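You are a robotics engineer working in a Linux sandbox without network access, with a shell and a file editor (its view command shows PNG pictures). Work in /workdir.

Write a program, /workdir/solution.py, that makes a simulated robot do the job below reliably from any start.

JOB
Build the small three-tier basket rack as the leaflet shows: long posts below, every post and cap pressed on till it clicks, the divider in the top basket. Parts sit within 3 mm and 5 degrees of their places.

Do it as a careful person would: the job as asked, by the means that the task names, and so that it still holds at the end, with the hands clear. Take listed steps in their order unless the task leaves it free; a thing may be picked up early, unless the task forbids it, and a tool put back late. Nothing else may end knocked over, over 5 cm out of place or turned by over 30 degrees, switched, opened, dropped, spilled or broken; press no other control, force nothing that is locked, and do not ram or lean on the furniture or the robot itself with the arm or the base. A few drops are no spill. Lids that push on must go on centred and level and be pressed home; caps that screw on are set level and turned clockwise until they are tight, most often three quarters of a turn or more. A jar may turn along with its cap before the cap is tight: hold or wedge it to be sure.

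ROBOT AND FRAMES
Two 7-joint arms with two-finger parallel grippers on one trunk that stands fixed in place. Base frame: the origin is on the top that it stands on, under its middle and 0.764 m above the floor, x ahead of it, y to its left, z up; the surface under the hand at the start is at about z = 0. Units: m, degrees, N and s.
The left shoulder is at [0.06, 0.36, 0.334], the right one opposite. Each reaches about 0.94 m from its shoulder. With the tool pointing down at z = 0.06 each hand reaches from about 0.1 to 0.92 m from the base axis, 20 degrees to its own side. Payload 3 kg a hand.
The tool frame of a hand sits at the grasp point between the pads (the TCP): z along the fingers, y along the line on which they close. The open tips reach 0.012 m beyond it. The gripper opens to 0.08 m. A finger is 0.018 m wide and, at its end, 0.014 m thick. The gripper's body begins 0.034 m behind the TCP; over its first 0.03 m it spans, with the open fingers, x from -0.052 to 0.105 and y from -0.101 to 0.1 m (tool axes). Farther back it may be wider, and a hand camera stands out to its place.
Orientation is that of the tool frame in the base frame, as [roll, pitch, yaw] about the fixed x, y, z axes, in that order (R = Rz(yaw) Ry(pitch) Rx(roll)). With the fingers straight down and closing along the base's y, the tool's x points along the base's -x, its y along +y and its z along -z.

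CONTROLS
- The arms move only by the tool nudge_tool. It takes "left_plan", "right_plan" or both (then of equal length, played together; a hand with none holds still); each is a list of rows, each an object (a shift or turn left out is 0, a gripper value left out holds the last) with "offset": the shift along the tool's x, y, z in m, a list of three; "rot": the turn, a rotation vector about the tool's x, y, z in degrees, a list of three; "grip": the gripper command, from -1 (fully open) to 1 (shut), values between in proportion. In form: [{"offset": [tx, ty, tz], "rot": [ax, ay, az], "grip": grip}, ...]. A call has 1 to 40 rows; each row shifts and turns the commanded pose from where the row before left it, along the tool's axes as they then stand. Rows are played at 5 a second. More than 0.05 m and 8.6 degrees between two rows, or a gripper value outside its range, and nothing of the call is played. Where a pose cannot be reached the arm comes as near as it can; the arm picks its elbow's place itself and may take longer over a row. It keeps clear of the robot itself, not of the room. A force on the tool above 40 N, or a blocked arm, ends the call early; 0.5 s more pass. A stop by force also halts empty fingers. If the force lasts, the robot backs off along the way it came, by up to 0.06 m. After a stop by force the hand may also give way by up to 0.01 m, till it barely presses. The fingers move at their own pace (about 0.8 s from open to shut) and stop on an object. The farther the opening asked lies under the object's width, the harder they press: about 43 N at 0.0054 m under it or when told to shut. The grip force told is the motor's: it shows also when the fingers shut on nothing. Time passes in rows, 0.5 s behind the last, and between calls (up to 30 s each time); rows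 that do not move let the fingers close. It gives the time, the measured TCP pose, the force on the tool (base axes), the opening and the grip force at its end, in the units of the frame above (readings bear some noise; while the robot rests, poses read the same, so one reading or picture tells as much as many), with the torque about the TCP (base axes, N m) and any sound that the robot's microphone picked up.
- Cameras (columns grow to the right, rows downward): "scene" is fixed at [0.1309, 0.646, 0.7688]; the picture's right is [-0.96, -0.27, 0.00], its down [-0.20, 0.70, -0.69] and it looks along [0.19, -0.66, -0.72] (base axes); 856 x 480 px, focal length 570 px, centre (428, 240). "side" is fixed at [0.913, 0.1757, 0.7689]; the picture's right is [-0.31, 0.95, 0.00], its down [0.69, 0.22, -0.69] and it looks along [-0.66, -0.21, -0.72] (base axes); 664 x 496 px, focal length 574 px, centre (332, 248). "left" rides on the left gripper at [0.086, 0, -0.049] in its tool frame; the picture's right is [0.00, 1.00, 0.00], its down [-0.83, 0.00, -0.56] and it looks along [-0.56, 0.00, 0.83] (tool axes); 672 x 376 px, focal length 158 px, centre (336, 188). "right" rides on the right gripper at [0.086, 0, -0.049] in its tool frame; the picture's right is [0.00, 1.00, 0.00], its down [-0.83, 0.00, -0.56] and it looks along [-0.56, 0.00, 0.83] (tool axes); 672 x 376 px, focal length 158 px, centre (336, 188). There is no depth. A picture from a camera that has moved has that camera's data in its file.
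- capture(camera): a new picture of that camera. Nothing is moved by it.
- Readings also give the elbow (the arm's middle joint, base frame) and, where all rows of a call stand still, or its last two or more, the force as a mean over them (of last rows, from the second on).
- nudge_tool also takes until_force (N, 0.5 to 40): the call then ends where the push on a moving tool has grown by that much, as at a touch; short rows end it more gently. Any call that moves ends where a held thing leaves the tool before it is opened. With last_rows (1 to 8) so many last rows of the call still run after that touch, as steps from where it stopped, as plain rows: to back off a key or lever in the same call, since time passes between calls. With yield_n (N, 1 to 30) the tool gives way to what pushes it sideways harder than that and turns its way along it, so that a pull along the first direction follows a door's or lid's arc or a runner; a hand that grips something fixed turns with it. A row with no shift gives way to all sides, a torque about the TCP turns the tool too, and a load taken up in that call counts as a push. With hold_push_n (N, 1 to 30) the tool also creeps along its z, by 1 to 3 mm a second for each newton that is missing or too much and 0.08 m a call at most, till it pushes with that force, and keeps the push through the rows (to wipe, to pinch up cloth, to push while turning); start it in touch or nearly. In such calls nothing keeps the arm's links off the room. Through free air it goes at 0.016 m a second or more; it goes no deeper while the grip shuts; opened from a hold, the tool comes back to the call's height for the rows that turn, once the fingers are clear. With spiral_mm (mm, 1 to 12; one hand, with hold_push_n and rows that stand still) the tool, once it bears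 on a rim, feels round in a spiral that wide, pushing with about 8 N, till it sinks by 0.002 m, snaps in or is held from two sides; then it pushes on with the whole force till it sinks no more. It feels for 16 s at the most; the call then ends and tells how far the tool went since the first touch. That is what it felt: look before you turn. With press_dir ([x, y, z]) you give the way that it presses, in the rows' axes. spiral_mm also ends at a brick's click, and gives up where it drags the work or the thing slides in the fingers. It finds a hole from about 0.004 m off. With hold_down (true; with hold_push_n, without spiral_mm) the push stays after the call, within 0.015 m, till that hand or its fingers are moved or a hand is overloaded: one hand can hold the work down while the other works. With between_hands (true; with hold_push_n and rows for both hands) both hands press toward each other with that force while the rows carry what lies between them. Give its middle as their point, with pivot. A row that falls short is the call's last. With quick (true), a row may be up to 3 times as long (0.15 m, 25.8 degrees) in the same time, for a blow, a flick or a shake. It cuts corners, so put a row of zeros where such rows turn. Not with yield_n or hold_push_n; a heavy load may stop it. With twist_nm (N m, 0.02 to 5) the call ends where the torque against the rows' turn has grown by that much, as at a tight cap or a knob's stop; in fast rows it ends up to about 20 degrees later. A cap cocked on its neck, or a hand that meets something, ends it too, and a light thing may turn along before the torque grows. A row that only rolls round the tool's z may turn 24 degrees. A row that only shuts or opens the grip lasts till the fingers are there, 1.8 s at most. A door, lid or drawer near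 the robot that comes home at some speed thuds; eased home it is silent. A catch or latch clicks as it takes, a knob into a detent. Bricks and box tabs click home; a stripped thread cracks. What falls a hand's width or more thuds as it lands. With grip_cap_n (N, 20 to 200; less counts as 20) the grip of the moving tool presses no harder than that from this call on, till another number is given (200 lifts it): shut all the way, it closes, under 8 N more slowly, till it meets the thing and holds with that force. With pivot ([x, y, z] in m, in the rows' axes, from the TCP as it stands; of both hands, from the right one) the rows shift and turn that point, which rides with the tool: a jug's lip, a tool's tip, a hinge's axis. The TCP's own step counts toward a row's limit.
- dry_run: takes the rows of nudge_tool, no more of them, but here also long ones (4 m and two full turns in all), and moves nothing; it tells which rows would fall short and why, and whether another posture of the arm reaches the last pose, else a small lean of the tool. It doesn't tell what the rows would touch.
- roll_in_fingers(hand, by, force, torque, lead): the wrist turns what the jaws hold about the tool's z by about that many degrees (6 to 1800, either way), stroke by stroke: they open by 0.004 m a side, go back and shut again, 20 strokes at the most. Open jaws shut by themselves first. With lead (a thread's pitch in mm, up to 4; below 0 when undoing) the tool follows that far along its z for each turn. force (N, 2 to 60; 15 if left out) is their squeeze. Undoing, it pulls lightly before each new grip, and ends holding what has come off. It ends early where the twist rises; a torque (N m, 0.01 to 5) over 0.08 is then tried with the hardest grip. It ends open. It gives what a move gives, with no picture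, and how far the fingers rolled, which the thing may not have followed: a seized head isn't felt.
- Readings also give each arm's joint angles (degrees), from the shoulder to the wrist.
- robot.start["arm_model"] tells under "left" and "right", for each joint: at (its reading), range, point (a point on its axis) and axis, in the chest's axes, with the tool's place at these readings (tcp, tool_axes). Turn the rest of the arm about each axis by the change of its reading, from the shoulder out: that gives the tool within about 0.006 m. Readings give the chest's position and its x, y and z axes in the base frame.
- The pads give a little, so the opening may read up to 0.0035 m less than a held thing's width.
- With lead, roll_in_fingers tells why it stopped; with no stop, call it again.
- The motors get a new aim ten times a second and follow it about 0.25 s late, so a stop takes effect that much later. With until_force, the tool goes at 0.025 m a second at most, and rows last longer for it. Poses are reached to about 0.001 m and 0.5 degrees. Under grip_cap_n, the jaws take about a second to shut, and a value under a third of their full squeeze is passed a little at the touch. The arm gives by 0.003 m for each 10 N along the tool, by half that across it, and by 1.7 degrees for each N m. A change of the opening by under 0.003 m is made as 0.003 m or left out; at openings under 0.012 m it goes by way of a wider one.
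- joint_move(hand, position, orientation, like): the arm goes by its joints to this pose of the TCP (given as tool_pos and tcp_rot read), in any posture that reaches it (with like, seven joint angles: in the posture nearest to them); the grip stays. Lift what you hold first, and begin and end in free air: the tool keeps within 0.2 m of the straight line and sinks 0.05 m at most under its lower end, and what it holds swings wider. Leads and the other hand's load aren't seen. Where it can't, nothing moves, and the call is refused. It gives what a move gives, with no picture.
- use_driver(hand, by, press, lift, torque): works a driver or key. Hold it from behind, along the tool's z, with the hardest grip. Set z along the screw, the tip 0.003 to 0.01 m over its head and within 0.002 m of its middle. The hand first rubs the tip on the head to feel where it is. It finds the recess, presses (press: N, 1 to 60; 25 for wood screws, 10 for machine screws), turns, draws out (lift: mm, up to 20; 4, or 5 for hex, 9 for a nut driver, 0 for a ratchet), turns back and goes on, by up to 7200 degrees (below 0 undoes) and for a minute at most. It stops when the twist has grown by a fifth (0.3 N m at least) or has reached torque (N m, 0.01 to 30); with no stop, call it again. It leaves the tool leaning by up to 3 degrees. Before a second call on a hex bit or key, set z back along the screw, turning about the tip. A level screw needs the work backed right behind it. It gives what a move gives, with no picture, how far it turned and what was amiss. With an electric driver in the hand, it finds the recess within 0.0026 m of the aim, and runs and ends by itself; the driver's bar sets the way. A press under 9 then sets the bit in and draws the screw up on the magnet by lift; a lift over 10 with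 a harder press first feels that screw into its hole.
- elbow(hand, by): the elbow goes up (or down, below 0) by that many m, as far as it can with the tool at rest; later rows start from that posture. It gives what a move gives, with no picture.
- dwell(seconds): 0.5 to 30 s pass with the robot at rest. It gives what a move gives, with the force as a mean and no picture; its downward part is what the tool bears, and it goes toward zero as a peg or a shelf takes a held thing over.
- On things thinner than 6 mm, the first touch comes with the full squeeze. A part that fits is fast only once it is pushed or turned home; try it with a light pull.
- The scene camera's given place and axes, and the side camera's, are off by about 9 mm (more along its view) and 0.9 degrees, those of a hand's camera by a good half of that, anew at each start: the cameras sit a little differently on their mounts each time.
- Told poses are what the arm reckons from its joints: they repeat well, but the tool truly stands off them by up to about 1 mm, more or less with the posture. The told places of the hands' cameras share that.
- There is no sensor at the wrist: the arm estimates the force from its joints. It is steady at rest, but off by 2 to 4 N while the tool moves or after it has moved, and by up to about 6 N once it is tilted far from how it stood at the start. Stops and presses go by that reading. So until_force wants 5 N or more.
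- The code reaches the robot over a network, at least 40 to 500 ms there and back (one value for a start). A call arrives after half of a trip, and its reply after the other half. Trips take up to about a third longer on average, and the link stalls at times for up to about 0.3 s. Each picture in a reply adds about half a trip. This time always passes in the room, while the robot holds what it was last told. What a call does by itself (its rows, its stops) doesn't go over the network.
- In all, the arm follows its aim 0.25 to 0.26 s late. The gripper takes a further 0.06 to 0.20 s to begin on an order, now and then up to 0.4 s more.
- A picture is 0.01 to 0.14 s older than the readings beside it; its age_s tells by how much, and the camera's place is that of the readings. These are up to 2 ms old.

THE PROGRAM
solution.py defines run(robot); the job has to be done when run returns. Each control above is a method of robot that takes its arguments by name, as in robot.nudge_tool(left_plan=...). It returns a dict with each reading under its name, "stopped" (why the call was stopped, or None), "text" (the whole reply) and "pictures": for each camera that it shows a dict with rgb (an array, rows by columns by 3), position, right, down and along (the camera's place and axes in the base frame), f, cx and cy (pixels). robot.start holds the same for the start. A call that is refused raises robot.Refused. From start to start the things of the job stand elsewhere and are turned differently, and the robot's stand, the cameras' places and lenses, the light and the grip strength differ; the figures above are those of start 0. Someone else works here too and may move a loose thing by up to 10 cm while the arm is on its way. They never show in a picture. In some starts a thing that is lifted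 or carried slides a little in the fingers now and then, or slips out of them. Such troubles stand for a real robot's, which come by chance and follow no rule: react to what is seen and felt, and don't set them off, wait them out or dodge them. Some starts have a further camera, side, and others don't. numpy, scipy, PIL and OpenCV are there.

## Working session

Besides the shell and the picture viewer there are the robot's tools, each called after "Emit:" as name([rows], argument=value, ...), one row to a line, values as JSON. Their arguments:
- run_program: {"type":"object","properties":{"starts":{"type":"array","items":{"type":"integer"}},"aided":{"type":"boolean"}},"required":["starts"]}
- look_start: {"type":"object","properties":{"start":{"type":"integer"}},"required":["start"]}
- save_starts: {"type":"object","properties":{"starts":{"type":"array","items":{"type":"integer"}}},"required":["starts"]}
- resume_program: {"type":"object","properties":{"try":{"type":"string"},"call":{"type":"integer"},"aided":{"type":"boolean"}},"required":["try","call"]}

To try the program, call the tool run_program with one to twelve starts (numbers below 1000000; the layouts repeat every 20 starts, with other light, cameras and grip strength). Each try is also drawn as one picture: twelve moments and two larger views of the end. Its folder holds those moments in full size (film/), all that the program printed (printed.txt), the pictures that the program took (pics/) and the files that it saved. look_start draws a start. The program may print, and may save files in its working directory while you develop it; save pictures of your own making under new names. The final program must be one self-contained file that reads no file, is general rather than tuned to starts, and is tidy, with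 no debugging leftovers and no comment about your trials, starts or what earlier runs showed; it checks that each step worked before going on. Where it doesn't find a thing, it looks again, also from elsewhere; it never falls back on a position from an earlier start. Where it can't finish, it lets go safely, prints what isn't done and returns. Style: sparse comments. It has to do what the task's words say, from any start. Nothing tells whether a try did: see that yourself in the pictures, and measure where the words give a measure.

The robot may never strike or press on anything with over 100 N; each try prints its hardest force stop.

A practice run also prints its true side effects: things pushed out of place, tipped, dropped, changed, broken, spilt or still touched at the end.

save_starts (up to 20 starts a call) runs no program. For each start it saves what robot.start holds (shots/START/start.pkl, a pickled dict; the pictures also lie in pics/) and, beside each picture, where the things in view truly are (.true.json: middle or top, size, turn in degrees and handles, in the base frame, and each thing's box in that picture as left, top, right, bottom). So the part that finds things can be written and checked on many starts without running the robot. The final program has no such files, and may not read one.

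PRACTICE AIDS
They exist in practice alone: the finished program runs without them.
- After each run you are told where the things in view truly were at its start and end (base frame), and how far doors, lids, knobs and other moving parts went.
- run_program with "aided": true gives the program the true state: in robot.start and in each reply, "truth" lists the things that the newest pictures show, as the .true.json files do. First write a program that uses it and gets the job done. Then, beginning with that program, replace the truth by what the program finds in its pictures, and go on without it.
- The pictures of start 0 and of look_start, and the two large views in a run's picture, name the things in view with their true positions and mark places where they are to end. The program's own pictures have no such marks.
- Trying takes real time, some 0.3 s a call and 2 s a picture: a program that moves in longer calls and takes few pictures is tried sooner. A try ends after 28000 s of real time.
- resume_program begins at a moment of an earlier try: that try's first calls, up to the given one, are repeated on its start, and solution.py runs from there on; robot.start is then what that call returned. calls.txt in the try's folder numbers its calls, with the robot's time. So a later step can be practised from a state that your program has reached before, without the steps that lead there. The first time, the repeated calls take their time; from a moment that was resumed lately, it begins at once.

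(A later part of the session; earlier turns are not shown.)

```bash
cd /workdir; ls; wc -l src/*.py; cat mk.sh; cat cfg.py
```

```text
__pycache__
base.py
c1.py
cfg.py
dev.py
e1.py
e2.py
e3.py
e4.py
ed.py
exp.py
fa.py
fb.py
geo.py
inj.py
inj2.py
k0.npy
lg.py
mk.sh
mont.py
p1.py
p2.py
p3.py
p_edit1.py
p_edit2.py
p_edit3.py
p_edit4.py
p_edit5.py
pics
q1.py
q2.py
q3.py
q4.py
res.py
runs
sh.sh
sh_.py
shots
sl.py
snaps.py
snaps2.py
solution.py
src
src_bak_ctx5
src_bak_ctx6
start0
state.txt
summ.py
sv.py
t1.py
t2.py
t3.py
t4.py
t4b.py
t5.py
t6.py
t7.py
t8.py
tail.py
u1.py
u10.py
u11.py
u12.py
u13.py
u14.py
u15.py
u16.py
u2.py
u3.py
u4.py
u5.py
u6.py
u7.py
u8.py
u9.py
v
w1.py
w2.py
w3.py
wr.py
x0.npy
x1.py
x2.py
x3.py
x4.py
x5.py
x6.py
x7.py
x8.py
y1.py
y2.py
y3.py
y4.py
y5.py
z1.py
z2.py
z2a.txt
z2b.txt
z3.py
z4.py
z5.py
z6.py
  214 src/a_model.py
  239 src/b_vision.py
  267 src/c_find.py
  218 src/d_arm.py
  405 src/e_plan.py
  540 src/f_job.py
 1883 total
#!/bin/sh
cd /workdir; cat src/*.py tail.py $@ > solution.py; python3 -m py_compile solution.py && echo built
DROPS = {('cap', True): (1,), ('long post', False): (1, 3)}
FORCE_DRAGS = 2
STOP = lambda j: len(j.world.to_do) < 6
_S['limit'] = 950
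```

```bash
cd /workdir; cat src/a_model.py src/b_vision.py
```

```text
"""Builds the three-tier basket rack: posts, baskets, caps and divider, guided by the hand cameras."""
from collections import Counter, namedtuple
from itertools import product

import cv2
import numpy as np
from scipy import ndimage, optimize
from scipy.spatial import ConvexHull, cKDTree
from scipy.spatial.transform import Rotation

# Sizes of the parts (m). A basket's origin is the middle of its rim's top, x along its length;
# the others have theirs in the middle of their foot.
BOARD_Z = 0.009
RIM = (0.100, 0.068)
MOUTH = (0.0914, 0.0595, 0.0324)
CORNERS = [(x, y) for x in (-0.087, 0.087) for y in (-0.055, 0.055)]
BASKET_HEIGHT, FOOTED_HEIGHT, BOSS, FLOOR = 0.046, 0.051, 0.012, 0.0025
WALL_SLOPE = 11.0
PEG, SPIGOT, PEG_RADIUS, CHAMFER = 0.012, 0.024, 0.0048, 0.0015
LENGTH = {'long post': 0.102, 'short post': 0.082, 'cap': 0.022, 'divider': 0.052}
RADIUS = {'long post': 0.008, 'short post': 0.008, 'cap': 0.0095}
ROUND = tuple(RADIUS)
KIT = {'footed basket': 1, 'basket': 2, 'long post': 4, 'short post': 4, 'cap': 4, 'divider': 1}
UP = np.array([0.0, 0.0, 1.0])


class Trouble(Exception):
    """A step did not work out; the job looks again and goes on from what it finds."""


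def turn(axis, degrees):
    return Rotation.from_euler(axis, degrees, degrees=True).as_matrix()


def pose(position=(0, 0, 0), rotation=np.eye(3)):
    T = np.eye(4)
    T[:3, :3], T[:3, 3] = rotation, position
    return T


def inverse(T):
    return np.linalg.inv(T)


def apply(T, points):
    return np.asarray(points) @ T[:3, :3].T + T[:3, 3]


def shifted(T, by):
    return pose(T[:3, 3] + by, T[:3, :3])


def raised(T, by):
    return shifted(T, UP * by)


def difference(A, B):
    """Shift and rotation vector (rad) that take B to A."""
    return np.r_[A[:3, 3] - B[:3, 3], Rotation.from_matrix(A[:3, :3] @ B[:3, :3].T).as_rotvec()]


def displaced(T, step):
    return pose(T[:3, 3] + step[:3], Rotation.from_rotvec(step[3:]).as_matrix() @ T[:3, :3])


def lean(T):
    return np.degrees(np.arccos(np.clip(T[2, 2], -1, 1)))


def heading(T):
    return np.degrees(np.arctan2(T[1, 0], T[0, 0]))


def unit(v):
    return v / (np.linalg.norm(v, axis=-1, keepdims=True) + 1e-12)


def pointing(yaw, pitch=0.0, roll=0.0):
    """Tool axes: fingers down, then leant about the closing line (pitch) and across it (roll)."""
    return turn('z', yaw) @ turn('y', pitch) @ turn('x', roll) @ np.diag([-1.0, 1.0, -1.0])


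def upright(tool, up=UP):
    """A frame at the tool with z along up and y along the closing line."""
    x = unit(np.cross(tool[:3, 1], up))
    return pose(tool[:3, 3], np.array([x, np.cross(up, x), up]).T)


class Solid:
    """A convex piece: its faces, and points along its edges with the two faces that meet there."""

    def __init__(self, vertices, spacing=0.002):
        vertices = np.asarray(vertices, float)
        hull = ConvexHull(vertices)
        self.vertices = vertices[hull.vertices]
        self.faces = hull.equations[np.unique(hull.equations.round(5), axis=0, return_index=True)[1]]
        self.centre = (vertices.min(0) + vertices.max(0)) / 2
        self.radius = np.linalg.norm(vertices - self.centre, axis=1).max()
        rows = []
        for i, (corners, others) in enumerate(zip(hull.simplices, hull.neighbors)):
            for k, j in enumerate(others):
                first, second = hull.equations[i, :3], hull.equations[j, :3]
                if j > i and first @ second < 0.9999:
                    a, b = vertices[np.delete(corners, k)]
                    rows += [np.r_[p, step, first, second] for p, step in along(a, b, spacing)]
        self.edges = np.array(rows).reshape(-1, 4, 3)

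    def entry(self, eye, rays):
        """How far along each ray it is entered (in ray lengths); inf for a miss."""
        out = np.full(len(rays), np.inf)
        near = np.linalg.norm(np.cross(unit(rays), self.centre - eye), axis=1) < self.radius
        if near.any():
            rate = rays[near] @ self.faces[:, :3].T
            t = -(self.faces[:, :3] @ eye + self.faces[:, 3]) / np.where(abs(rate) < 1e-12, 1e-12, rate)
            enter, leave = np.where(rate < 0, t, 0).max(1), np.where(rate >= 0, t, np.inf).min(1)
            out[near] = np.where(enter < leave, enter, np.inf)
        return out


def along(a, b, spacing):
    n = int(np.ceil(np.linalg.norm(b - a) / spacing))
    return [(a + (b - a) * (i + 0.5) / n, (b - a) / n) for i in range(n)]


def lathe(profile, x=0.0, y=0.0, sides=32):
    angles = np.arange(sides) * 2 * np.pi / sides
    return [(x + r * np.cos(a), y + r * np.sin(a), z) for r, z in profile for a in angles]


def octagon(a, b, cut, z):
    half = [(a, b - cut), (a - cut, b), (cut - a, b), (-a, b - cut)]
    return [(s * x, s * y, z) for s in (1, -1) for x, y in half]


def box(low, high):
    return [(x, y, z) for x in (low[0], high[0]) for y in (low[1], high[1]) for z in (low[2], high[2])]


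def pin(z, top, x=0.0, y=0.0):
    return Solid(lathe([(PEG_RADIUS, z), (PEG_RADIUS, top - 0.0015), (PEG_RADIUS - 0.0012, top)], x, y))


class Shape:
    def __init__(self, kind):
        self.pink = 'basket' in kind
        self.creases = np.zeros((0, 3, 3))
        if self.pink:
            rim = [(0.0101, 0.0), (0.0126, -0.002), (0.0126, -0.0072)]
            self.solids = [Solid([p for c in CORNERS for p in lathe(rim, *c)], 0.003),
                           Solid(octagon(0.0945, 0.0622, 0.0338, -0.002)
                                 + octagon(0.0857, 0.0537, 0.027, -0.0454), 0.004)]
            if kind == 'footed basket':
                self.solids += [pin(0, PEG, *c) for c in CORNERS]
            mouth = np.array(octagon(*MOUTH, 0.0))
            self.creases = np.array([(*e, UP) for a, b in zip(mouth, np.roll(mouth, -1, 0))
                                     for e in along(a, b, 0.003)[1:-1]])
            self.height = FOOTED_HEIGHT if kind == 'footed basket' else BASKET_HEIGHT
        elif kind == 'cap':
            dome = [(RADIUS[kind] * np.cos(a), 0.0140 + 0.008 * np.sin(a)) for a in np.radians([0, 20, 40, 60, 80])]
            self.solids = [Solid(lathe([(RADIUS[kind], 0)] + dome, sides=24))]
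        elif kind == 'divider':
            self.solids = [Solid([(s * x, y, z) for x, z in outline for s in (-1, 1) for y in (-0.0015, 0.0015)])
                           for outline in ([(0.049, 0), (0.056, 0.040)], [(0.017, 0.040), (0.013, LENGTH[kind])])]
        else:
            shoulder = LENGTH[kind] - SPIGOT
            self.solids = [Solid(lathe([(RADIUS[kind], 0), (RADIUS[kind], shoulder)])), pin(shoulder, LENGTH[kind])]
        self.vertices = np.vstack([s.vertices for s in self.solids])
        skin = np.vstack([s.edges[:, 0] for s in self.solids] + [self.creases[:, 0], self.vertices])
        self.skin = skin[np.unique((skin / 0.004).round(), axis=0, return_index=True)[1]]


SHAPES = {kind: Shape(kind) for kind in KIT}


class Part:
    def __init__(self, kind, T):
        self.kind, self.shape, self.T = kind, SHAPES[kind], T
        self.clicked, self.presses, self.cleared_at, self.sightings = False, 0, None, []

    @property
    def middle(self):
        return apply(self.T, (self.shape.vertices.min(0) + self.shape.vertices.max(0)) / 2)

    @property
    def fallen(self):
        return self.kind in ROUND and lean(self.T) > 25

    @property
    def hulls(self):
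        return [apply(self.T, solid.vertices) for solid in self.shape.solids]

    @property
    def span(self):
        z = apply(self.T, self.shape.vertices)[:, 2]
        return z.min(), z.max()

    def covers(self, points):
        """Whether the points lie over or under this basket."""
        return self.shape.pink & (abs(apply(inverse(self.T), points)[..., :2]) < RIM).all(-1)


HAND = [((-0.020, -0.101, -0.060), (0.020, 0.101, -0.034)), ((-0.033, -0.104, -0.130), (0.033, 0.104, -0.058)),
        ((-0.053, -0.018, -0.086), (-0.025, 0.018, -0.043)), ((0.064, -0.022, -0.105), (0.114, 0.022, -0.046)),
        ((0.025, -0.008, -0.102), (0.070, 0.008, -0.068)), ((-0.045, -0.090, -0.160), (0.045, 0.045, -0.100))]
HAND_CORNERS = np.vstack([box(*b) for b in HAND])
TIPS = np.array(box((-0.0095, 0, -0.007), (0.0095, 0, 0.012)))


def finger_boxes(opening):
    h = opening / 2
    one = [((-0.0095, h, -0.007), (0.0095, h + 0.0145, 0.012)), ((-0.010, h + 0.009, -0.015), (0.010, h + 0.021, -0.007)),
           ((-0.013, h + 0.011, -0.036), (0.013, h + 0.027, -0.015))]
    return one + [((a[0], -b[1], a[2]), (b[0], -a[1], b[2])) for a, b in one]


CAMERA = pose((0.086, 0, -0.049), turn('y', -34.2) @ turn('z', 90))
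PALM_EDGE = (0.021, 0, -0.033)
SWELL = 0.5
HOLD_DOUBT = {'long post': (0.5, 0.5, 0.2, 0.3, 1.5, 0.01), 'short post': (0.5, 0.5, 0.2, 0.3, 1.5, 0.01),
              'cap': (0.2, 0.3, 1, 0.3, 1, 0.01), 'basket': (3, 1.5, 2, 3, 3, 1), 'divider': (1, 0.7, 1.5, 0.5, 3, 0.5),
              'sideways': (1, 0.3, 1.5, 0.3, 1.5, 0.01)}


class Camera:
    """What is learnt about a hand camera: its true seat on the mount, and the board's colour in it."""

    def __init__(self):
        self.seat = np.eye(4)
        self.wood = (0.6, 0.26)


class View:
    def __init__(self, picture, camera, opening):
        u, _, vt = np.linalg.svd(np.array([picture['right'], picture['down'], picture['along']]).T)
        self.told = pose(picture['position'], u @ vt)
        self.tool = self.told @ inverse(CAMERA)
        self.camera = camera
        self.f, self.centre = picture['f'], np.array([picture['cx'], picture['cy']]) - 0.5
        self.rgb = picture['rgb'].astype(np.float32)
        logs = np.log(cv2.GaussianBlur(self.rgb, (0, 0), 0.6) + 3)
        self.warm, self.red = logs[..., 0] - logs[..., 2], logs[..., 0] - logs[..., 1]
        self.fingers = np.array([box(*b) for b in finger_boxes(opening)]).reshape(2, -1, 3)
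        self.grade()

    @property
    def T(self):
        return self.told @ self.camera.seat

    def grade(self):
        """Rates each pixel as basket pink, as white plastic, as wood and as free of the hand."""
        warm, red = self.warm - self.camera.wood[0], self.red - self.camera.wood[1]
        self.pink = np.clip((red - warm / 2 - 0.22) / 0.3, 0, 1)
        self.solid_pink = cv2.morphologyEx(self.pink, cv2.MORPH_CLOSE, np.ones((5, 5)))
        self.white = np.clip((-warm - 0.12) / 0.26, 0, 1) * np.clip(1 - self.pink * 2, 0, 1)
        self.white *= np.clip((self.rgb.mean(2) - 25) / 20, 0, 1) * np.clip((warm + 1.0) / 0.15, 0, 1)
        self.wood = np.exp(-(warm / 0.22) ** 4 - ((red - warm / 2) / 0.1) ** 4)
        self.free = self.uncovered([apply(self.tool, finger) for finger in self.fingers])
        self.free[int(self.project(apply(self.tool, PALM_EDGE))[0][1]):] = 0

    def uncovered(self, hulls, margin=1):
        mask = np.ones(self.warm.shape, np.float32)
        for hull in hulls:
            pixels, local = self.project(hull)
            pixels = pixels[local[:, 2] > 0.01]
            if len(pixels):
                cv2.fillConvexPoly(mask, cv2.convexHull(pixels.round().astype(np.int32)), 0)
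        return cv2.erode(mask, np.ones((3, 3)), iterations=margin)

    def project(self, points):
        local = apply(inverse(self.T), points)
        depth = local[..., 2]
        pixels = local[..., :2] / np.maximum(depth, 1e-3)[..., None] * self.f + self.centre
        return np.where(depth[..., None] > 0.01, pixels, -999.0), local

    @staticmethod
    def read(image, pixels, method=cv2.INTER_LINEAR):
        pixels = np.clip(pixels, -999, 9999).astype(np.float32)
        return cv2.remap(image, pixels[..., 0], pixels[..., 1], method)


def outline(view, part, scene):
    """The part's edges that the view should show: points, tangent-plane normals, weights, crease flags."""
    eye = apply(inverse(part.T), view.T[:3, 3])
    rows = []
    for index, solid in enumerate(part.shape.solids):
        point, step, first, second = solid.edges.transpose(1, 0, 2)
        a, b = ((point - eye) * first).sum(1), ((point - eye) * second).sum(1)
        normal = unit(first * abs(b)[:, None] + second * abs(a)[:, None])
        rows.append(np.c_[point, step, normal, np.full(len(a), index)][a * b < 0])
    point, step, facing = part.shape.creases.transpose(1, 0, 2)
    shows = (unit(eye - point) * facing).sum(1) > 0.25
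    rows.append(np.c_[point, step, unit(np.cross(step, point - eye)), np.full(len(step), -1)][shows])
    rows = np.vstack(rows)
    owner, points, normals = rows[:, 9], apply(part.T, rows[:, :3]), rows[:, 6:9] @ part.T[:3, :3].T
    rays = points - view.T[:3, 3]
    reach = np.linalg.norm(rays, axis=1)
    weights = np.linalg.norm(np.cross(rows[:, 3:6] @ part.T[:3, :3].T, unit(rays)), axis=1) / reach * view.f
    keep = view.read(view.free, view.project(points)[0][None])[0] > 0.9
    beside = rays + normals * (2.0 * reach / view.f)[:, None]
    for other in [part] + [p for p in scene if p is not part]:
        local = inverse(other.T)
        eye, middle = apply(local, view.T[:3, 3]), apply(local, part.middle)
        if other is not part and other.shape.pink and other.shape.solids[1].entry(middle, UP[None])[0] == 0:
            ways = beside @ local[:3, :3].T
            crossing = eye[:2] - ways[:, :2] * eye[2] / ways[:, 2:]
            keep &= (eye[2] + ways[:, 2] > 0) | (abs(crossing) < MOUTH[:2]).all(1)
            continue
        for index, solid in enumerate(other.shape.solids):
            test = keep & (owner != index) & ((owner >= 0) | (index > 1)) if other is part else keep
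            entry = solid.entry(eye, beside[test] @ local[:3, :3].T)
            blends = (other.shape.pink == part.shape.pink) & (owner[test] >= 0)
            keep[np.flatnonzero(test)[entry < np.where(blends, np.inf, 1.0)]] = False
    return points[keep], normals[keep], np.minimum(weights[keep], 3.0) / 3.0, owner[keep] < 0


class Edges:
    """A part's edges in one view, each with the place where the picture shows it."""

    def __init__(self, view, part, scene, reach):
        self.view, self.part, self.swell = view, part, 0.0
        points, normals, self.expected, crease = outline(view, part, scene)
        self.points, self.outer = apply(inverse(part.T), points), ~crease
        self.normal = unit((normals @ view.T[:3, :3])[:, :2])
        self.found, self.weight = view.project(points)[0], np.zeros(len(points))
        if not len(points):
            return
        steps = np.arange(-reach - 2, reach + 2.01, 0.5)
        line = self.found[:, None] + self.normal[:, None] * steps[:, None]
        tangent = (self.normal[:, ::-1] * (1, -1))[:, None]
        colour = sum(view.read(view.rgb, line + tangent * k, cv2.INTER_CUBIC) for k in (-0.8, 0, 0.8)) / 3
        match = view.read(view.pink if part.shape.pink else view.white, line)
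        inside, outside = match[:, :-8], match[:, 8:]
        # A change of brightness alone may be shading, so it counts for little at an outline.
        own = unit(colour[:, :-8])
        change = colour[:, 6:-2] - colour[:, 2:-6]
        change -= np.where(crease, 0.0, 0.75)[:, None, None] * own * (change * own).sum(2, keepdims=True)
        strength = np.linalg.norm(change, axis=2) * 100 / (colour[:, 4:-4].mean(2) + 30)
        gate = np.clip(inside * 2, 0, 1) * np.clip(0.35 + 1.5 * (inside - outside), 0, 1)
        gate[crease] = np.minimum(inside, outside)[crease]
        peak = (strength[:, 1:-1] >= strength[:, :-2]) & (strength[:, 1:-1] > strength[:, 2:])
        sure = (gate * strength ** 2 / (strength ** 2 + 8.0 ** 2))[:, 1:-1] * peak
        best = (sure * np.exp(-0.5 * (steps[5:-5] / reach) ** 2)).argmax(1)
        i = np.arange(len(best))
        a, b, c = (strength[i, best + k] for k in range(3))
        offset = steps[best + 5] + np.clip(0.25 * (a - c) / np.minimum(a - 2 * b + c, -1e-6), -0.25, 0.25)
        self.found = self.found + self.normal * offset[:, None]
        self.weight = self.expected * sure[i, best] * np.where(crease, 0.6, 1.0)

    def errors(self):
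        """Pixel errors, the edge points, and the errors' gradients by those points."""
        points = apply(self.part.T, self.points)
        pixels, local = self.view.project(points)
        depth = np.maximum(local[:, 2:], 0.01)
        gradient = np.c_[self.normal, -(self.normal * local[:, :2]).sum(1, keepdims=True) / depth] * self.view.f / depth
        return ((pixels - self.found) * self.normal).sum(1), points, gradient @ self.view.T[:3, :3].T


class Body:
    """Parts that move as one in a fit, with the doubt in their pose (mm and degrees, about the given frame)."""

    def __init__(self, parts, doubt, frame=None, shown=None):
        self.parts, self.shown = parts, parts if shown is None else shown
        self.start = self.T = pose(parts[0].middle) if frame is None else frame
        scale = np.r_[np.full(3, 1e-3), np.full(3, np.pi / 180)] * doubt
        self.stiffness = np.kron(np.eye(2), self.T[:3, :3]).T / scale[:, None]

    def move(self, step):
        moved = displaced(self.T, step)
        for part in self.parts:
            part.T = moved @ inverse(self.T) @ part.T
        self.T = moved


def fit(bodies, views, scene, reaches=(5, 3, 2, 2), cameras=()):
    """Moves the bodies (and reseats the cameras) till their edges lie on those in the views."""
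    size = 6 * (len(bodies) + len(cameras))
    seat_stiffness = np.diag(1 / np.array([0.006, 0.006, 0.012, 0.012, 0.012, 0.012]))
    for reach in reaches:
        edges = [(i, Edges(v, p, scene, reach)) for i, b in enumerate(bodies) for p in b.shown for v in views]
        for width in (0.6 * reach, 0.35 * reach, 0.2 * reach):
            H, g = np.zeros((size, size)), np.zeros(size)
            priors = [(b.stiffness, difference(b.T, b.start)) for b in bodies]
            priors += [(seat_stiffness, difference(c.seat, np.eye(4))) for c in cameras]
            for i, (stiffness, strain) in enumerate(priors):
                H[6 * i:6 * i + 6, 6 * i:6 * i + 6] = stiffness.T @ stiffness
                g[6 * i:6 * i + 6] = stiffness.T @ stiffness @ strain
            for i, e in edges:
                error, points, gradient = e.errors()
                J = np.zeros((len(error), size))
                J[:, 6 * i:6 * i + 6] = np.c_[gradient, np.cross(points - bodies[i].T[:3, 3], gradient)]
                if e.view.camera in cameras:
                    k, axes = 6 * (len(bodies) + cameras.index(e.view.camera)), e.view.told[:3, :3]
                    J[:, k:k + 6] = -np.c_[gradient @ axes, np.cross(points - e.view.T[:3, 3], gradient) @ axes]
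                weight = e.weight / (1 + ((error + e.swell * e.outer) / width) ** 2) / (0.22 * reach) ** 2
                # Blur swells an outline by an amount that depends on its background; that is fitted out.
                outer = weight * e.outer
                firmness, pull = outer.sum() + SWELL ** -2, J.T @ outer
                e.swell = -(outer @ error) / firmness
                H += J.T @ (J * weight[:, None]) - np.outer(pull, pull) / firmness
                g += J.T @ (error * weight) + pull * e.swell
            step = -np.linalg.solve(H, g)
            for i, body in enumerate(bodies):
                body.move(step[6 * i:6 * i + 6])
            for i, camera in enumerate(cameras, len(bodies)):
                camera.seat = displaced(camera.seat, step[6 * i:6 * i + 6])


def support(parts, views, scene):
    """How much of the parts' outline the views confirm, and how much they should show (in 3 px lengths)."""
    seen = expected = 0.0
    for e in (Edges(view, part, scene, 2) for part in parts for view in views):
        good = np.clip(2.2 * e.weight, 0, e.expected) * np.exp(-(e.errors()[0] / 1.1) ** 4)
        seen, expected = seen + good[e.outer].sum(), expected + e.expected[e.outer].sum()
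    return seen, expected


def share(parts, views, scene):
    seen, expected = support(parts, views, scene)
    return seen / (expected + 2.0)


def absent(parts, views, scene, least=0.35):
    """Whether the views should show the parts, and do not."""
    seen, expected = support(parts, views, scene)
    return seen < least * (expected - 7)


def slide(view, post):
    """How far along itself a held post is off: its shoulder, in the hand's shadow, ends in a step to light."""
    front = unit(apply(inverse(post.T), view.T[:3, 3]) * (1, 1, 0)) * RADIUS[post.kind]
    shifts = np.arange(-0.012, 0.006, 0.0001)
    heights = (LENGTH[post.kind] - SPIGOT - CHAMFER + shifts)[:, None] * UP
    lines = np.array([turn('z', yaw) @ front + heights for yaw in range(-15, 16, 5)])
    light = np.log(view.read(view.rgb.mean(2), view.project(apply(post.T, lines))[0], cv2.INTER_CUBIC).mean(0) + 20)
    step = -ndimage.gaussian_filter1d(light, 5, order=1)
    return shifts[step.argmax()] if step.max() > 0.002 else 0.0


def fit_held(view, part, scene):
    """Measures a part in the fingers, where it may have slid or swung."""
    start, best = inverse(view.tool) @ part.T, (-1.0, part.T)
    from_above = start[2, 2] < -0.8
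    doubt = HOLD_DOUBT[part.kind if from_above or part.kind not in ROUND else 'sideways']
    for swing in (0,) if part.kind == 'cap' else (0, -10, 10, -20, 20, -32, 32):
        part.T = view.tool @ pose(rotation=turn('y', swing)) @ start
        for _ in range(2):
            if 'post' in part.kind and from_above:
                part.T = part.T @ pose(UP * slide(view, part))
            fit([Body([part], doubt, upright(view.tool, part.T[:3, 2]))], [view], scene, (8, 5, 3, 2))
        best = max(best, (share([part], [view], scene) - 0.25 * bool(swing), part.T), key=lambda b: b[0])
        if best[0] > 0.4 and not swing:
            break
    part.T = best[1]
```

```bash
cd /workdir; cat src/c_find.py
```

```text
CELL = 0.002
GRID = np.stack(np.meshgrid(np.arange(0.08, 0.7, CELL), np.arange(-0.6, 0.6, CELL), [0.0], indexing='ij'), -1)[:, :, 0]
COARSE = GRID[::2, ::2]


def section(views, cells, layers, masks, doubt=0.1):
    """A map of the cells: the mean of the layers over the views that see each, the nearer counting more."""
    total, weights = 0.0, doubt
    for view, layer, mask in zip(views, layers, masks):
        pixels, local = view.project(cells)
        weight = view.read(mask, pixels) * 0.1 / (0.04 + (local ** 2).sum(-1))
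        total, weights = total + weight * view.read(layer, pixels), weights + weight
    return (total / weights).astype(np.float32)


def unhidden(views, parts):
    hulls = [hull for part in parts for hull in part.hulls]
    return [view.free * view.uncovered(hulls) for view in views]


def learn_wood(camera, views):
    """Takes the commonest warm colour in front of the robot for the board's."""
    samples = []
    for view in views:
        pixels = view.project(GRID[40:220:2, 100:-100:2] + UP * BOARD_Z)[0]
        warm, red, free = (view.read(image, pixels) for image in (view.warm, view.red, view.free))
        samples.append(np.c_[warm.ravel(), red.ravel()][((free > 0.9) & (red - warm / 2 < 0.12)).ravel()])
    samples = np.vstack(samples)
    camera.wood = np.median(samples[samples[:, 0] > np.percentile(samples[:, 0], 80) - 0.25], 0).tolist()
    for view in views:
        view.grade()


class Board:
    def __init__(self, views):
        wood = section(views, GRID + UP * BOARD_Z, [v.wood for v in views], [v.free * (1 - v.pink) for v in views])
        wood = ndimage.binary_opening(wood > 0.5)
        labels, count = ndimage.label(ndimage.binary_dilation(wood, iterations=2))
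        labels *= wood
        sizes = np.bincount(labels.ravel())[1:]
        if not count or sizes.max() * CELL ** 2 < 0.04:
            raise Trouble('the board is not in sight')
        cells = GRID[labels == sizes.argmax() + 1][:, :2].astype(np.float32)
        middle, size, angle = cv2.minAreaRect(cells)
        quarters = round(angle / 90)
        self.T = pose((*middle, BOARD_Z), turn('z', angle - 90 * quarters))
        self.half = np.roll(size, quarters) / 2
        steps = np.linspace(-1, 1, 15)
        self.top = apply(self.T, [(x * self.half[0], y * self.half[1], 0) for x in steps for y in steps])
        self.leaflet = self.behind(0.01, 25, 0)

    def margin(self, points):
        """How far the points lie inside its edges."""
        return (self.half - abs(apply(inverse(self.T), points)[..., :2])).min(-1)

    def behind(self, gap, slope, skew):
        """A plane that leans back from beyond the far edge; its x axis points away from the robot."""
        return self.T @ pose((self.half[0] + gap, 0, -BOARD_Z), turn('z', skew) @ turn('y', slope))

    def find_leaflet(self, views, masks):
        """Its plane is the one on which the views agree about the printed pictures."""
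        sheet = np.stack(np.meshgrid(0.0, np.arange(-0.2, 0.2, 0.003), np.arange(0.02, 0.24, 0.003)), -1)[:, 0]

        def discord(setting):
            pixels = [v.project(apply(self.behind(*setting), sheet))[0] for v in views]
            seen = np.array([View.read(mask, p) for mask, p in zip(masks, pixels)])
            pink = np.array([View.read(v.pink, p) for v, p in zip(views, pixels)]) * seen
            return 1 - (pink * (pink.sum(0) - pink)).sum() / ((pink ** 2 * (seen.sum(0) - seen)).sum() + 1e-6)

        rough = min(product(np.arange(0.0, 0.08, 0.008), range(15, 41, 5), [0]), key=discord)
        simplex = rough + np.vstack([np.zeros(3), np.diag([0.006, 3, 2])])
        best = optimize.minimize(discord, rough, method='Nelder-Mead',
                                 options={'initial_simplex': simplex, 'xatol': 0.1, 'fatol': 1e-3})
        if best.fun < 0.3:
            self.leaflet = self.behind(*best.x)

    def ground(self, points):
        """The height of the board or the table under the points."""
        return np.where(self.margin(points) > -0.002, BOARD_Z, 0.0)

    def headroom(self, points):
        """Distances from the ground, and from the leaflet and whatever may stand behind and beside the board."""
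        x, y, z = np.moveaxis(apply(inverse(self.T), points), -1, 0)
        clutter = np.maximum(np.minimum(self.half[0] - x, self.half[1] - abs(y)) + 0.045, z - 0.06)
        ends = (self.half[1] + 0.1 - abs(y)) * 0.87 + z * 0.5
        around = np.minimum.reduce([clutter, ends, -apply(inverse(self.leaflet), points)[..., 0]])
        return points[..., 2] - self.ground(points), np.maximum(around, z - 0.36)


def basket_spots(views, z):
    """Poses at which a pink rim seems to lie at height z, the likeliest first."""
    pink = section(views, COARSE + UP * z, [v.solid_pink for v in views], [v.free for v in views])
    offsets = np.stack(np.meshgrid(*[np.arange(-36, 37) * 2 * CELL] * 2, indexing='ij'), -1)
    yaws, scores = np.arange(0, 180, 3), []
    for yaw in yaws:
        outside = (abs(offsets @ turn('z', yaw)[:2, :2]) - RIM).max(-1)
        rim, around = (outside < 0) & (outside > -0.02), (outside > 0.002) & (outside < 0.018)
        scores.append(cv2.filter2D(pink ** 2, -1, rim / rim.sum() - around / around.sum()))
    best, which, spots = np.max(scores, 0), np.argmax(scores, 0), []
    while best.max() > 0.3 and len(spots) < 6:
        cell = np.unravel_index(best.argmax(), best.shape)
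        spots.append(pose(COARSE[cell] + UP * z, turn('z', yaws[which[cell]])))
        best[np.linalg.norm(COARSE - COARSE[cell], axis=-1) < 0.12] = 0
    return spots


def standing(kind, T):
    """A basket that stands level on the board, about at that pose."""
    return Part(kind, pose((*T[:2, 3], BOARD_Z + SHAPES[kind].height), turn('z', heading(T))))


def resting(part, reach=5.0):
    """A body for a part that lies on a level top: free to slide, and to turn unless that changes nothing."""
    spin = 0.01 if part.kind in ROUND and lean(part.T) < 5 else reach
    return Body([part], (reach, reach, 0.5, 0.01, 0.01, spin))


def nearest(views, point, count):
    sees = [v for v in views if v.read(v.free, v.project(np.array([[point]]))[0])[0, 0] > 0.9]
    return sorted(sees, key=lambda v: np.linalg.norm(v.T[:3, 3] - point))[:count]


def white_spots(views, board, hidden_by):
    """Round and slim white patches just over the board: (place, heading, slim)."""
    masks = [mask * (1 - v.pink) * cv2.erode(1 - v.uncovered([board.top]), np.ones((7, 7)))
             for v, mask in zip(views, unhidden(views, hidden_by))]
    white = section(views, GRID + UP * (BOARD_Z + 0.008), [v.white for v in views], masks)
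    offsets = np.stack(np.meshgrid(*[np.arange(-24, 25) * CELL] * 2, indexing='ij'), -1)

    def contrast(core, around):
        return cv2.filter2D(white, -1, core / core.sum() - around / around.sum())

    radius, yaws = np.linalg.norm(offsets, axis=-1), np.arange(0, 180, 7.5)
    blobs = contrast(radius < 0.007, (radius > 0.012) & (radius < 0.02))[None]
    bars = [abs(offsets @ turn('z', yaw)[:2, :2]).transpose(2, 0, 1) for yaw in yaws]
    bars = np.array([contrast((u < 0.045) & (v < 0.004), (u < 0.045) & (v > 0.011) & (v < 0.018)) for u, v in bars])
    spots = []
    for scores, least, apart in ((blobs, 0.18, 7), (bars, 0.25, 21)):
        best = scores.max(0)
        for i, j in zip(*np.nonzero((best == ndimage.maximum_filter(best, apart)) & (best > least))):
            spots.append((GRID[i, j] + UP * BOARD_Z, yaws[scores[:, i, j].argmax()], scores is bars))
    return spots


def overlap(a, b):
    """Whether two parts would take up much of the same room."""
    gaps = cKDTree(apply(a.T, a.shape.skin)).query(apply(b.T, b.shape.skin))[0]
    return (gaps < 0.005).mean() > 0.3


def adrift(part):
    """A body for a part that may lie in any way."""
    return Body([part], (5, 5, 5, 8, 8, 0.01 if part.kind in ROUND else 8), pose(part.middle, part.T[:3, :3]))


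def merit(part, body, views, scene, reaches):
    """Fits the part, and tells by how much the views bear it out; below 0 if they do not."""
    close = nearest(views, part.middle, 8)
    fit([body(part)], close, scene, reaches)
    seen, expected = support([part], close, scene)
    return seen - 0.42 * (expected + 10)


def find_standing(views, board, scene, wanted):
    """Tries each wanted kind upright at each white spot, and keeps what the views bear out best."""
    found, wanted = [], [kind for kind in wanted if kind != 'basket']
    spots = white_spots(views, board, [p for p in scene if not p.shape.pink]) if wanted else []
    tried = [Part(kind, pose(spot, turn('z', yaw))) for spot, yaw, slim in spots
             for kind in sorted(set(wanted)) if slim == (kind == 'divider')]
    for rating, part in sorted(((merit(p, resting, views, scene, (4, 2)), p) for p in tried), key=lambda r: -r[0]):
        if rating > 0 and part.kind in wanted and not any(overlap(other, part) for other in found):
            found.append(part)
            wanted.remove(part.kind)
    return found


def unexplained(views, board, scene, pink):
    """Rates the space over the board by how well the views bear out a further part of that colour in each cell."""
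    if pink:
        layers, masks = [4 * v.solid_pink - 3 for v in views], unhidden(views, scene)
    else:
        backdrop = [board.top] + [hull for p in scene if p.shape.pink for hull in p.hulls]
        layers = [v.white - 3 * v.wood - 0.5 * v.pink for v in views]
        masks = [mask * (1 - v.uncovered(backdrop, 0))
                 for v, mask in zip(views, unhidden(views, [p for p in scene if not p.shape.pink]))]
    layers = [cv2.dilate(layer, np.ones((3, 3))) for layer in layers]
    space = np.stack([section(views, COARSE + UP * z, layers, masks, 2.0) for z in np.arange(0, 0.33, 2 * CELL)], -1)
    return np.where(board.margin(COARSE)[..., None] > -0.08, space, -1)


def likely_poses(kind, space, count=6):
    """Distinct poses at which the part would fill well rated cells, found by climbing from many random ones."""
    rng, cells = np.random.default_rng(0), np.argwhere(space > 0.7 * max(space.max(), 0.3))
    if not len(cells):
        return []
    middle = Part(kind, np.eye(4)).middle
    probes = rng.permutation(SHAPES[kind].skin)[:80] - middle
    probes -= np.clip(probes, -0.002, 0.002)

    def rate(places, turns):
        points = places[:, None] + probes @ turns.transpose(0, 2, 1) - COARSE[0, 0]
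        return ndimage.map_coordinates(space, points.transpose(2, 0, 1) / (2 * CELL), order=1, cval=-1).mean(1)

    turns = Rotation.from_quat(rng.normal(size=(20000, 4))).as_matrix()
    places = COARSE[0, 0] + rng.choice(cells, len(turns)) * 2 * CELL - (turns @ rng.choice(probes, len(turns))[..., None])[..., 0]
    rating = rate(places, turns)
    for step in np.geomspace(1, 0.05, 150):
        best = np.argsort(-rating)[:400]
        places, turns, rating = places[best], turns[best], rating[best]
        moved = places + rng.normal(size=places.shape) * 0.008 * step
        turned = Rotation.from_rotvec(rng.normal(size=places.shape) * 0.15 * step).as_matrix() @ turns
        new = rate(moved, turned)
        better = new > rating
        places[better], turns[better], rating[better] = moved[better], turned[better], new[better]
    poses = []
    for i in np.argsort(-rating):
        T = pose(places[i] - turns[i] @ middle, turns[i])
        if rating[i] > 0.05 and len(poses) < count and all(apart(kind, T, other) > 0.015 for other in poses):
            poses.append(T)
    return poses


def apart(kind, A, B):
    """How far a part's corners lie from each other in the two poses, its symmetries aside."""
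    corners = np.outer([0, LENGTH[kind]], UP) if kind in ROUND else SHAPES[kind].vertices
    return min(np.linalg.norm(apply(A @ pose(rotation=turn('z', yaw)), corners) - apply(B, corners), axis=1).max()
               for yaw in (0, 180))


def find_fallen(views, board, scene, wanted):
    """Finds wanted parts in whatever way they lie."""
    found, wanted = [], list(wanted)
    for pink in (True, False):
        while kinds := sorted({kind for kind in wanted if (kind == 'basket') == pink}):
            known = scene + found
            space = unexplained(views, board, known, pink)
            tried = [Part(kind, T) for kind in kinds for T in likely_poses(kind, space)]
            rated = [(merit(p, adrift, views, known, (8, 8, 5, 3, 2) if pink else (5, 3, 2)), p) for p in tried]
            rated = [(rating, p) for rating, p in rated if rating > 0 and not any(overlap(q, p) for q in known)]
            if not rated:
                break
            found.append(max(rated, key=lambda r: r[0])[1])
            wanted.remove(found[-1].kind)
    return found


def right_way_up(cap, views, scene):
    """A cap looks much the same lying as standing, so both are tried."""
    ways = [np.eye(3)] + [turn('z', yaw) @ turn('y', 90) for yaw in range(0, 360, 45)]
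    tried = [Part('cap', pose(cap.middle - axes[:, 2] * LENGTH['cap'] / 2, axes)) for axes in ways]
    others = [p for p in scene if p is not cap]
    ratings = [merit(p, adrift, views, others, (3, 2)) for p in tried]
    cap.T = tried[np.argmax(ratings * np.r_[1.15, np.ones(8)])].T


def bed(part, views, scene):
    """Sets a part squarely on the board or on a basket's floor, if it lies about so."""
    axis = part.T[:3, 2]
    square = unit(axis * (1, 1, 0)) if part.kind in ROUND and lean(part.T) > 45 else UP
    swing = Rotation.align_vectors([square], [axis])[0].as_matrix()
    level = Part(part.kind, pose(part.middle, swing) @ pose(-part.middle) @ part.T)
    for z in [BOARD_Z] + [p.span[0] + FLOOR for p in scene if p is not part and p.covers(part.middle)]:
        T = raised(level.T, z - level.span[0])
        if apart(part.kind, T, part.T) < 0.0035:
            part.T = T
            fit([resting(part)], nearest(views, part.middle, 8), scene, (3, 2))
```

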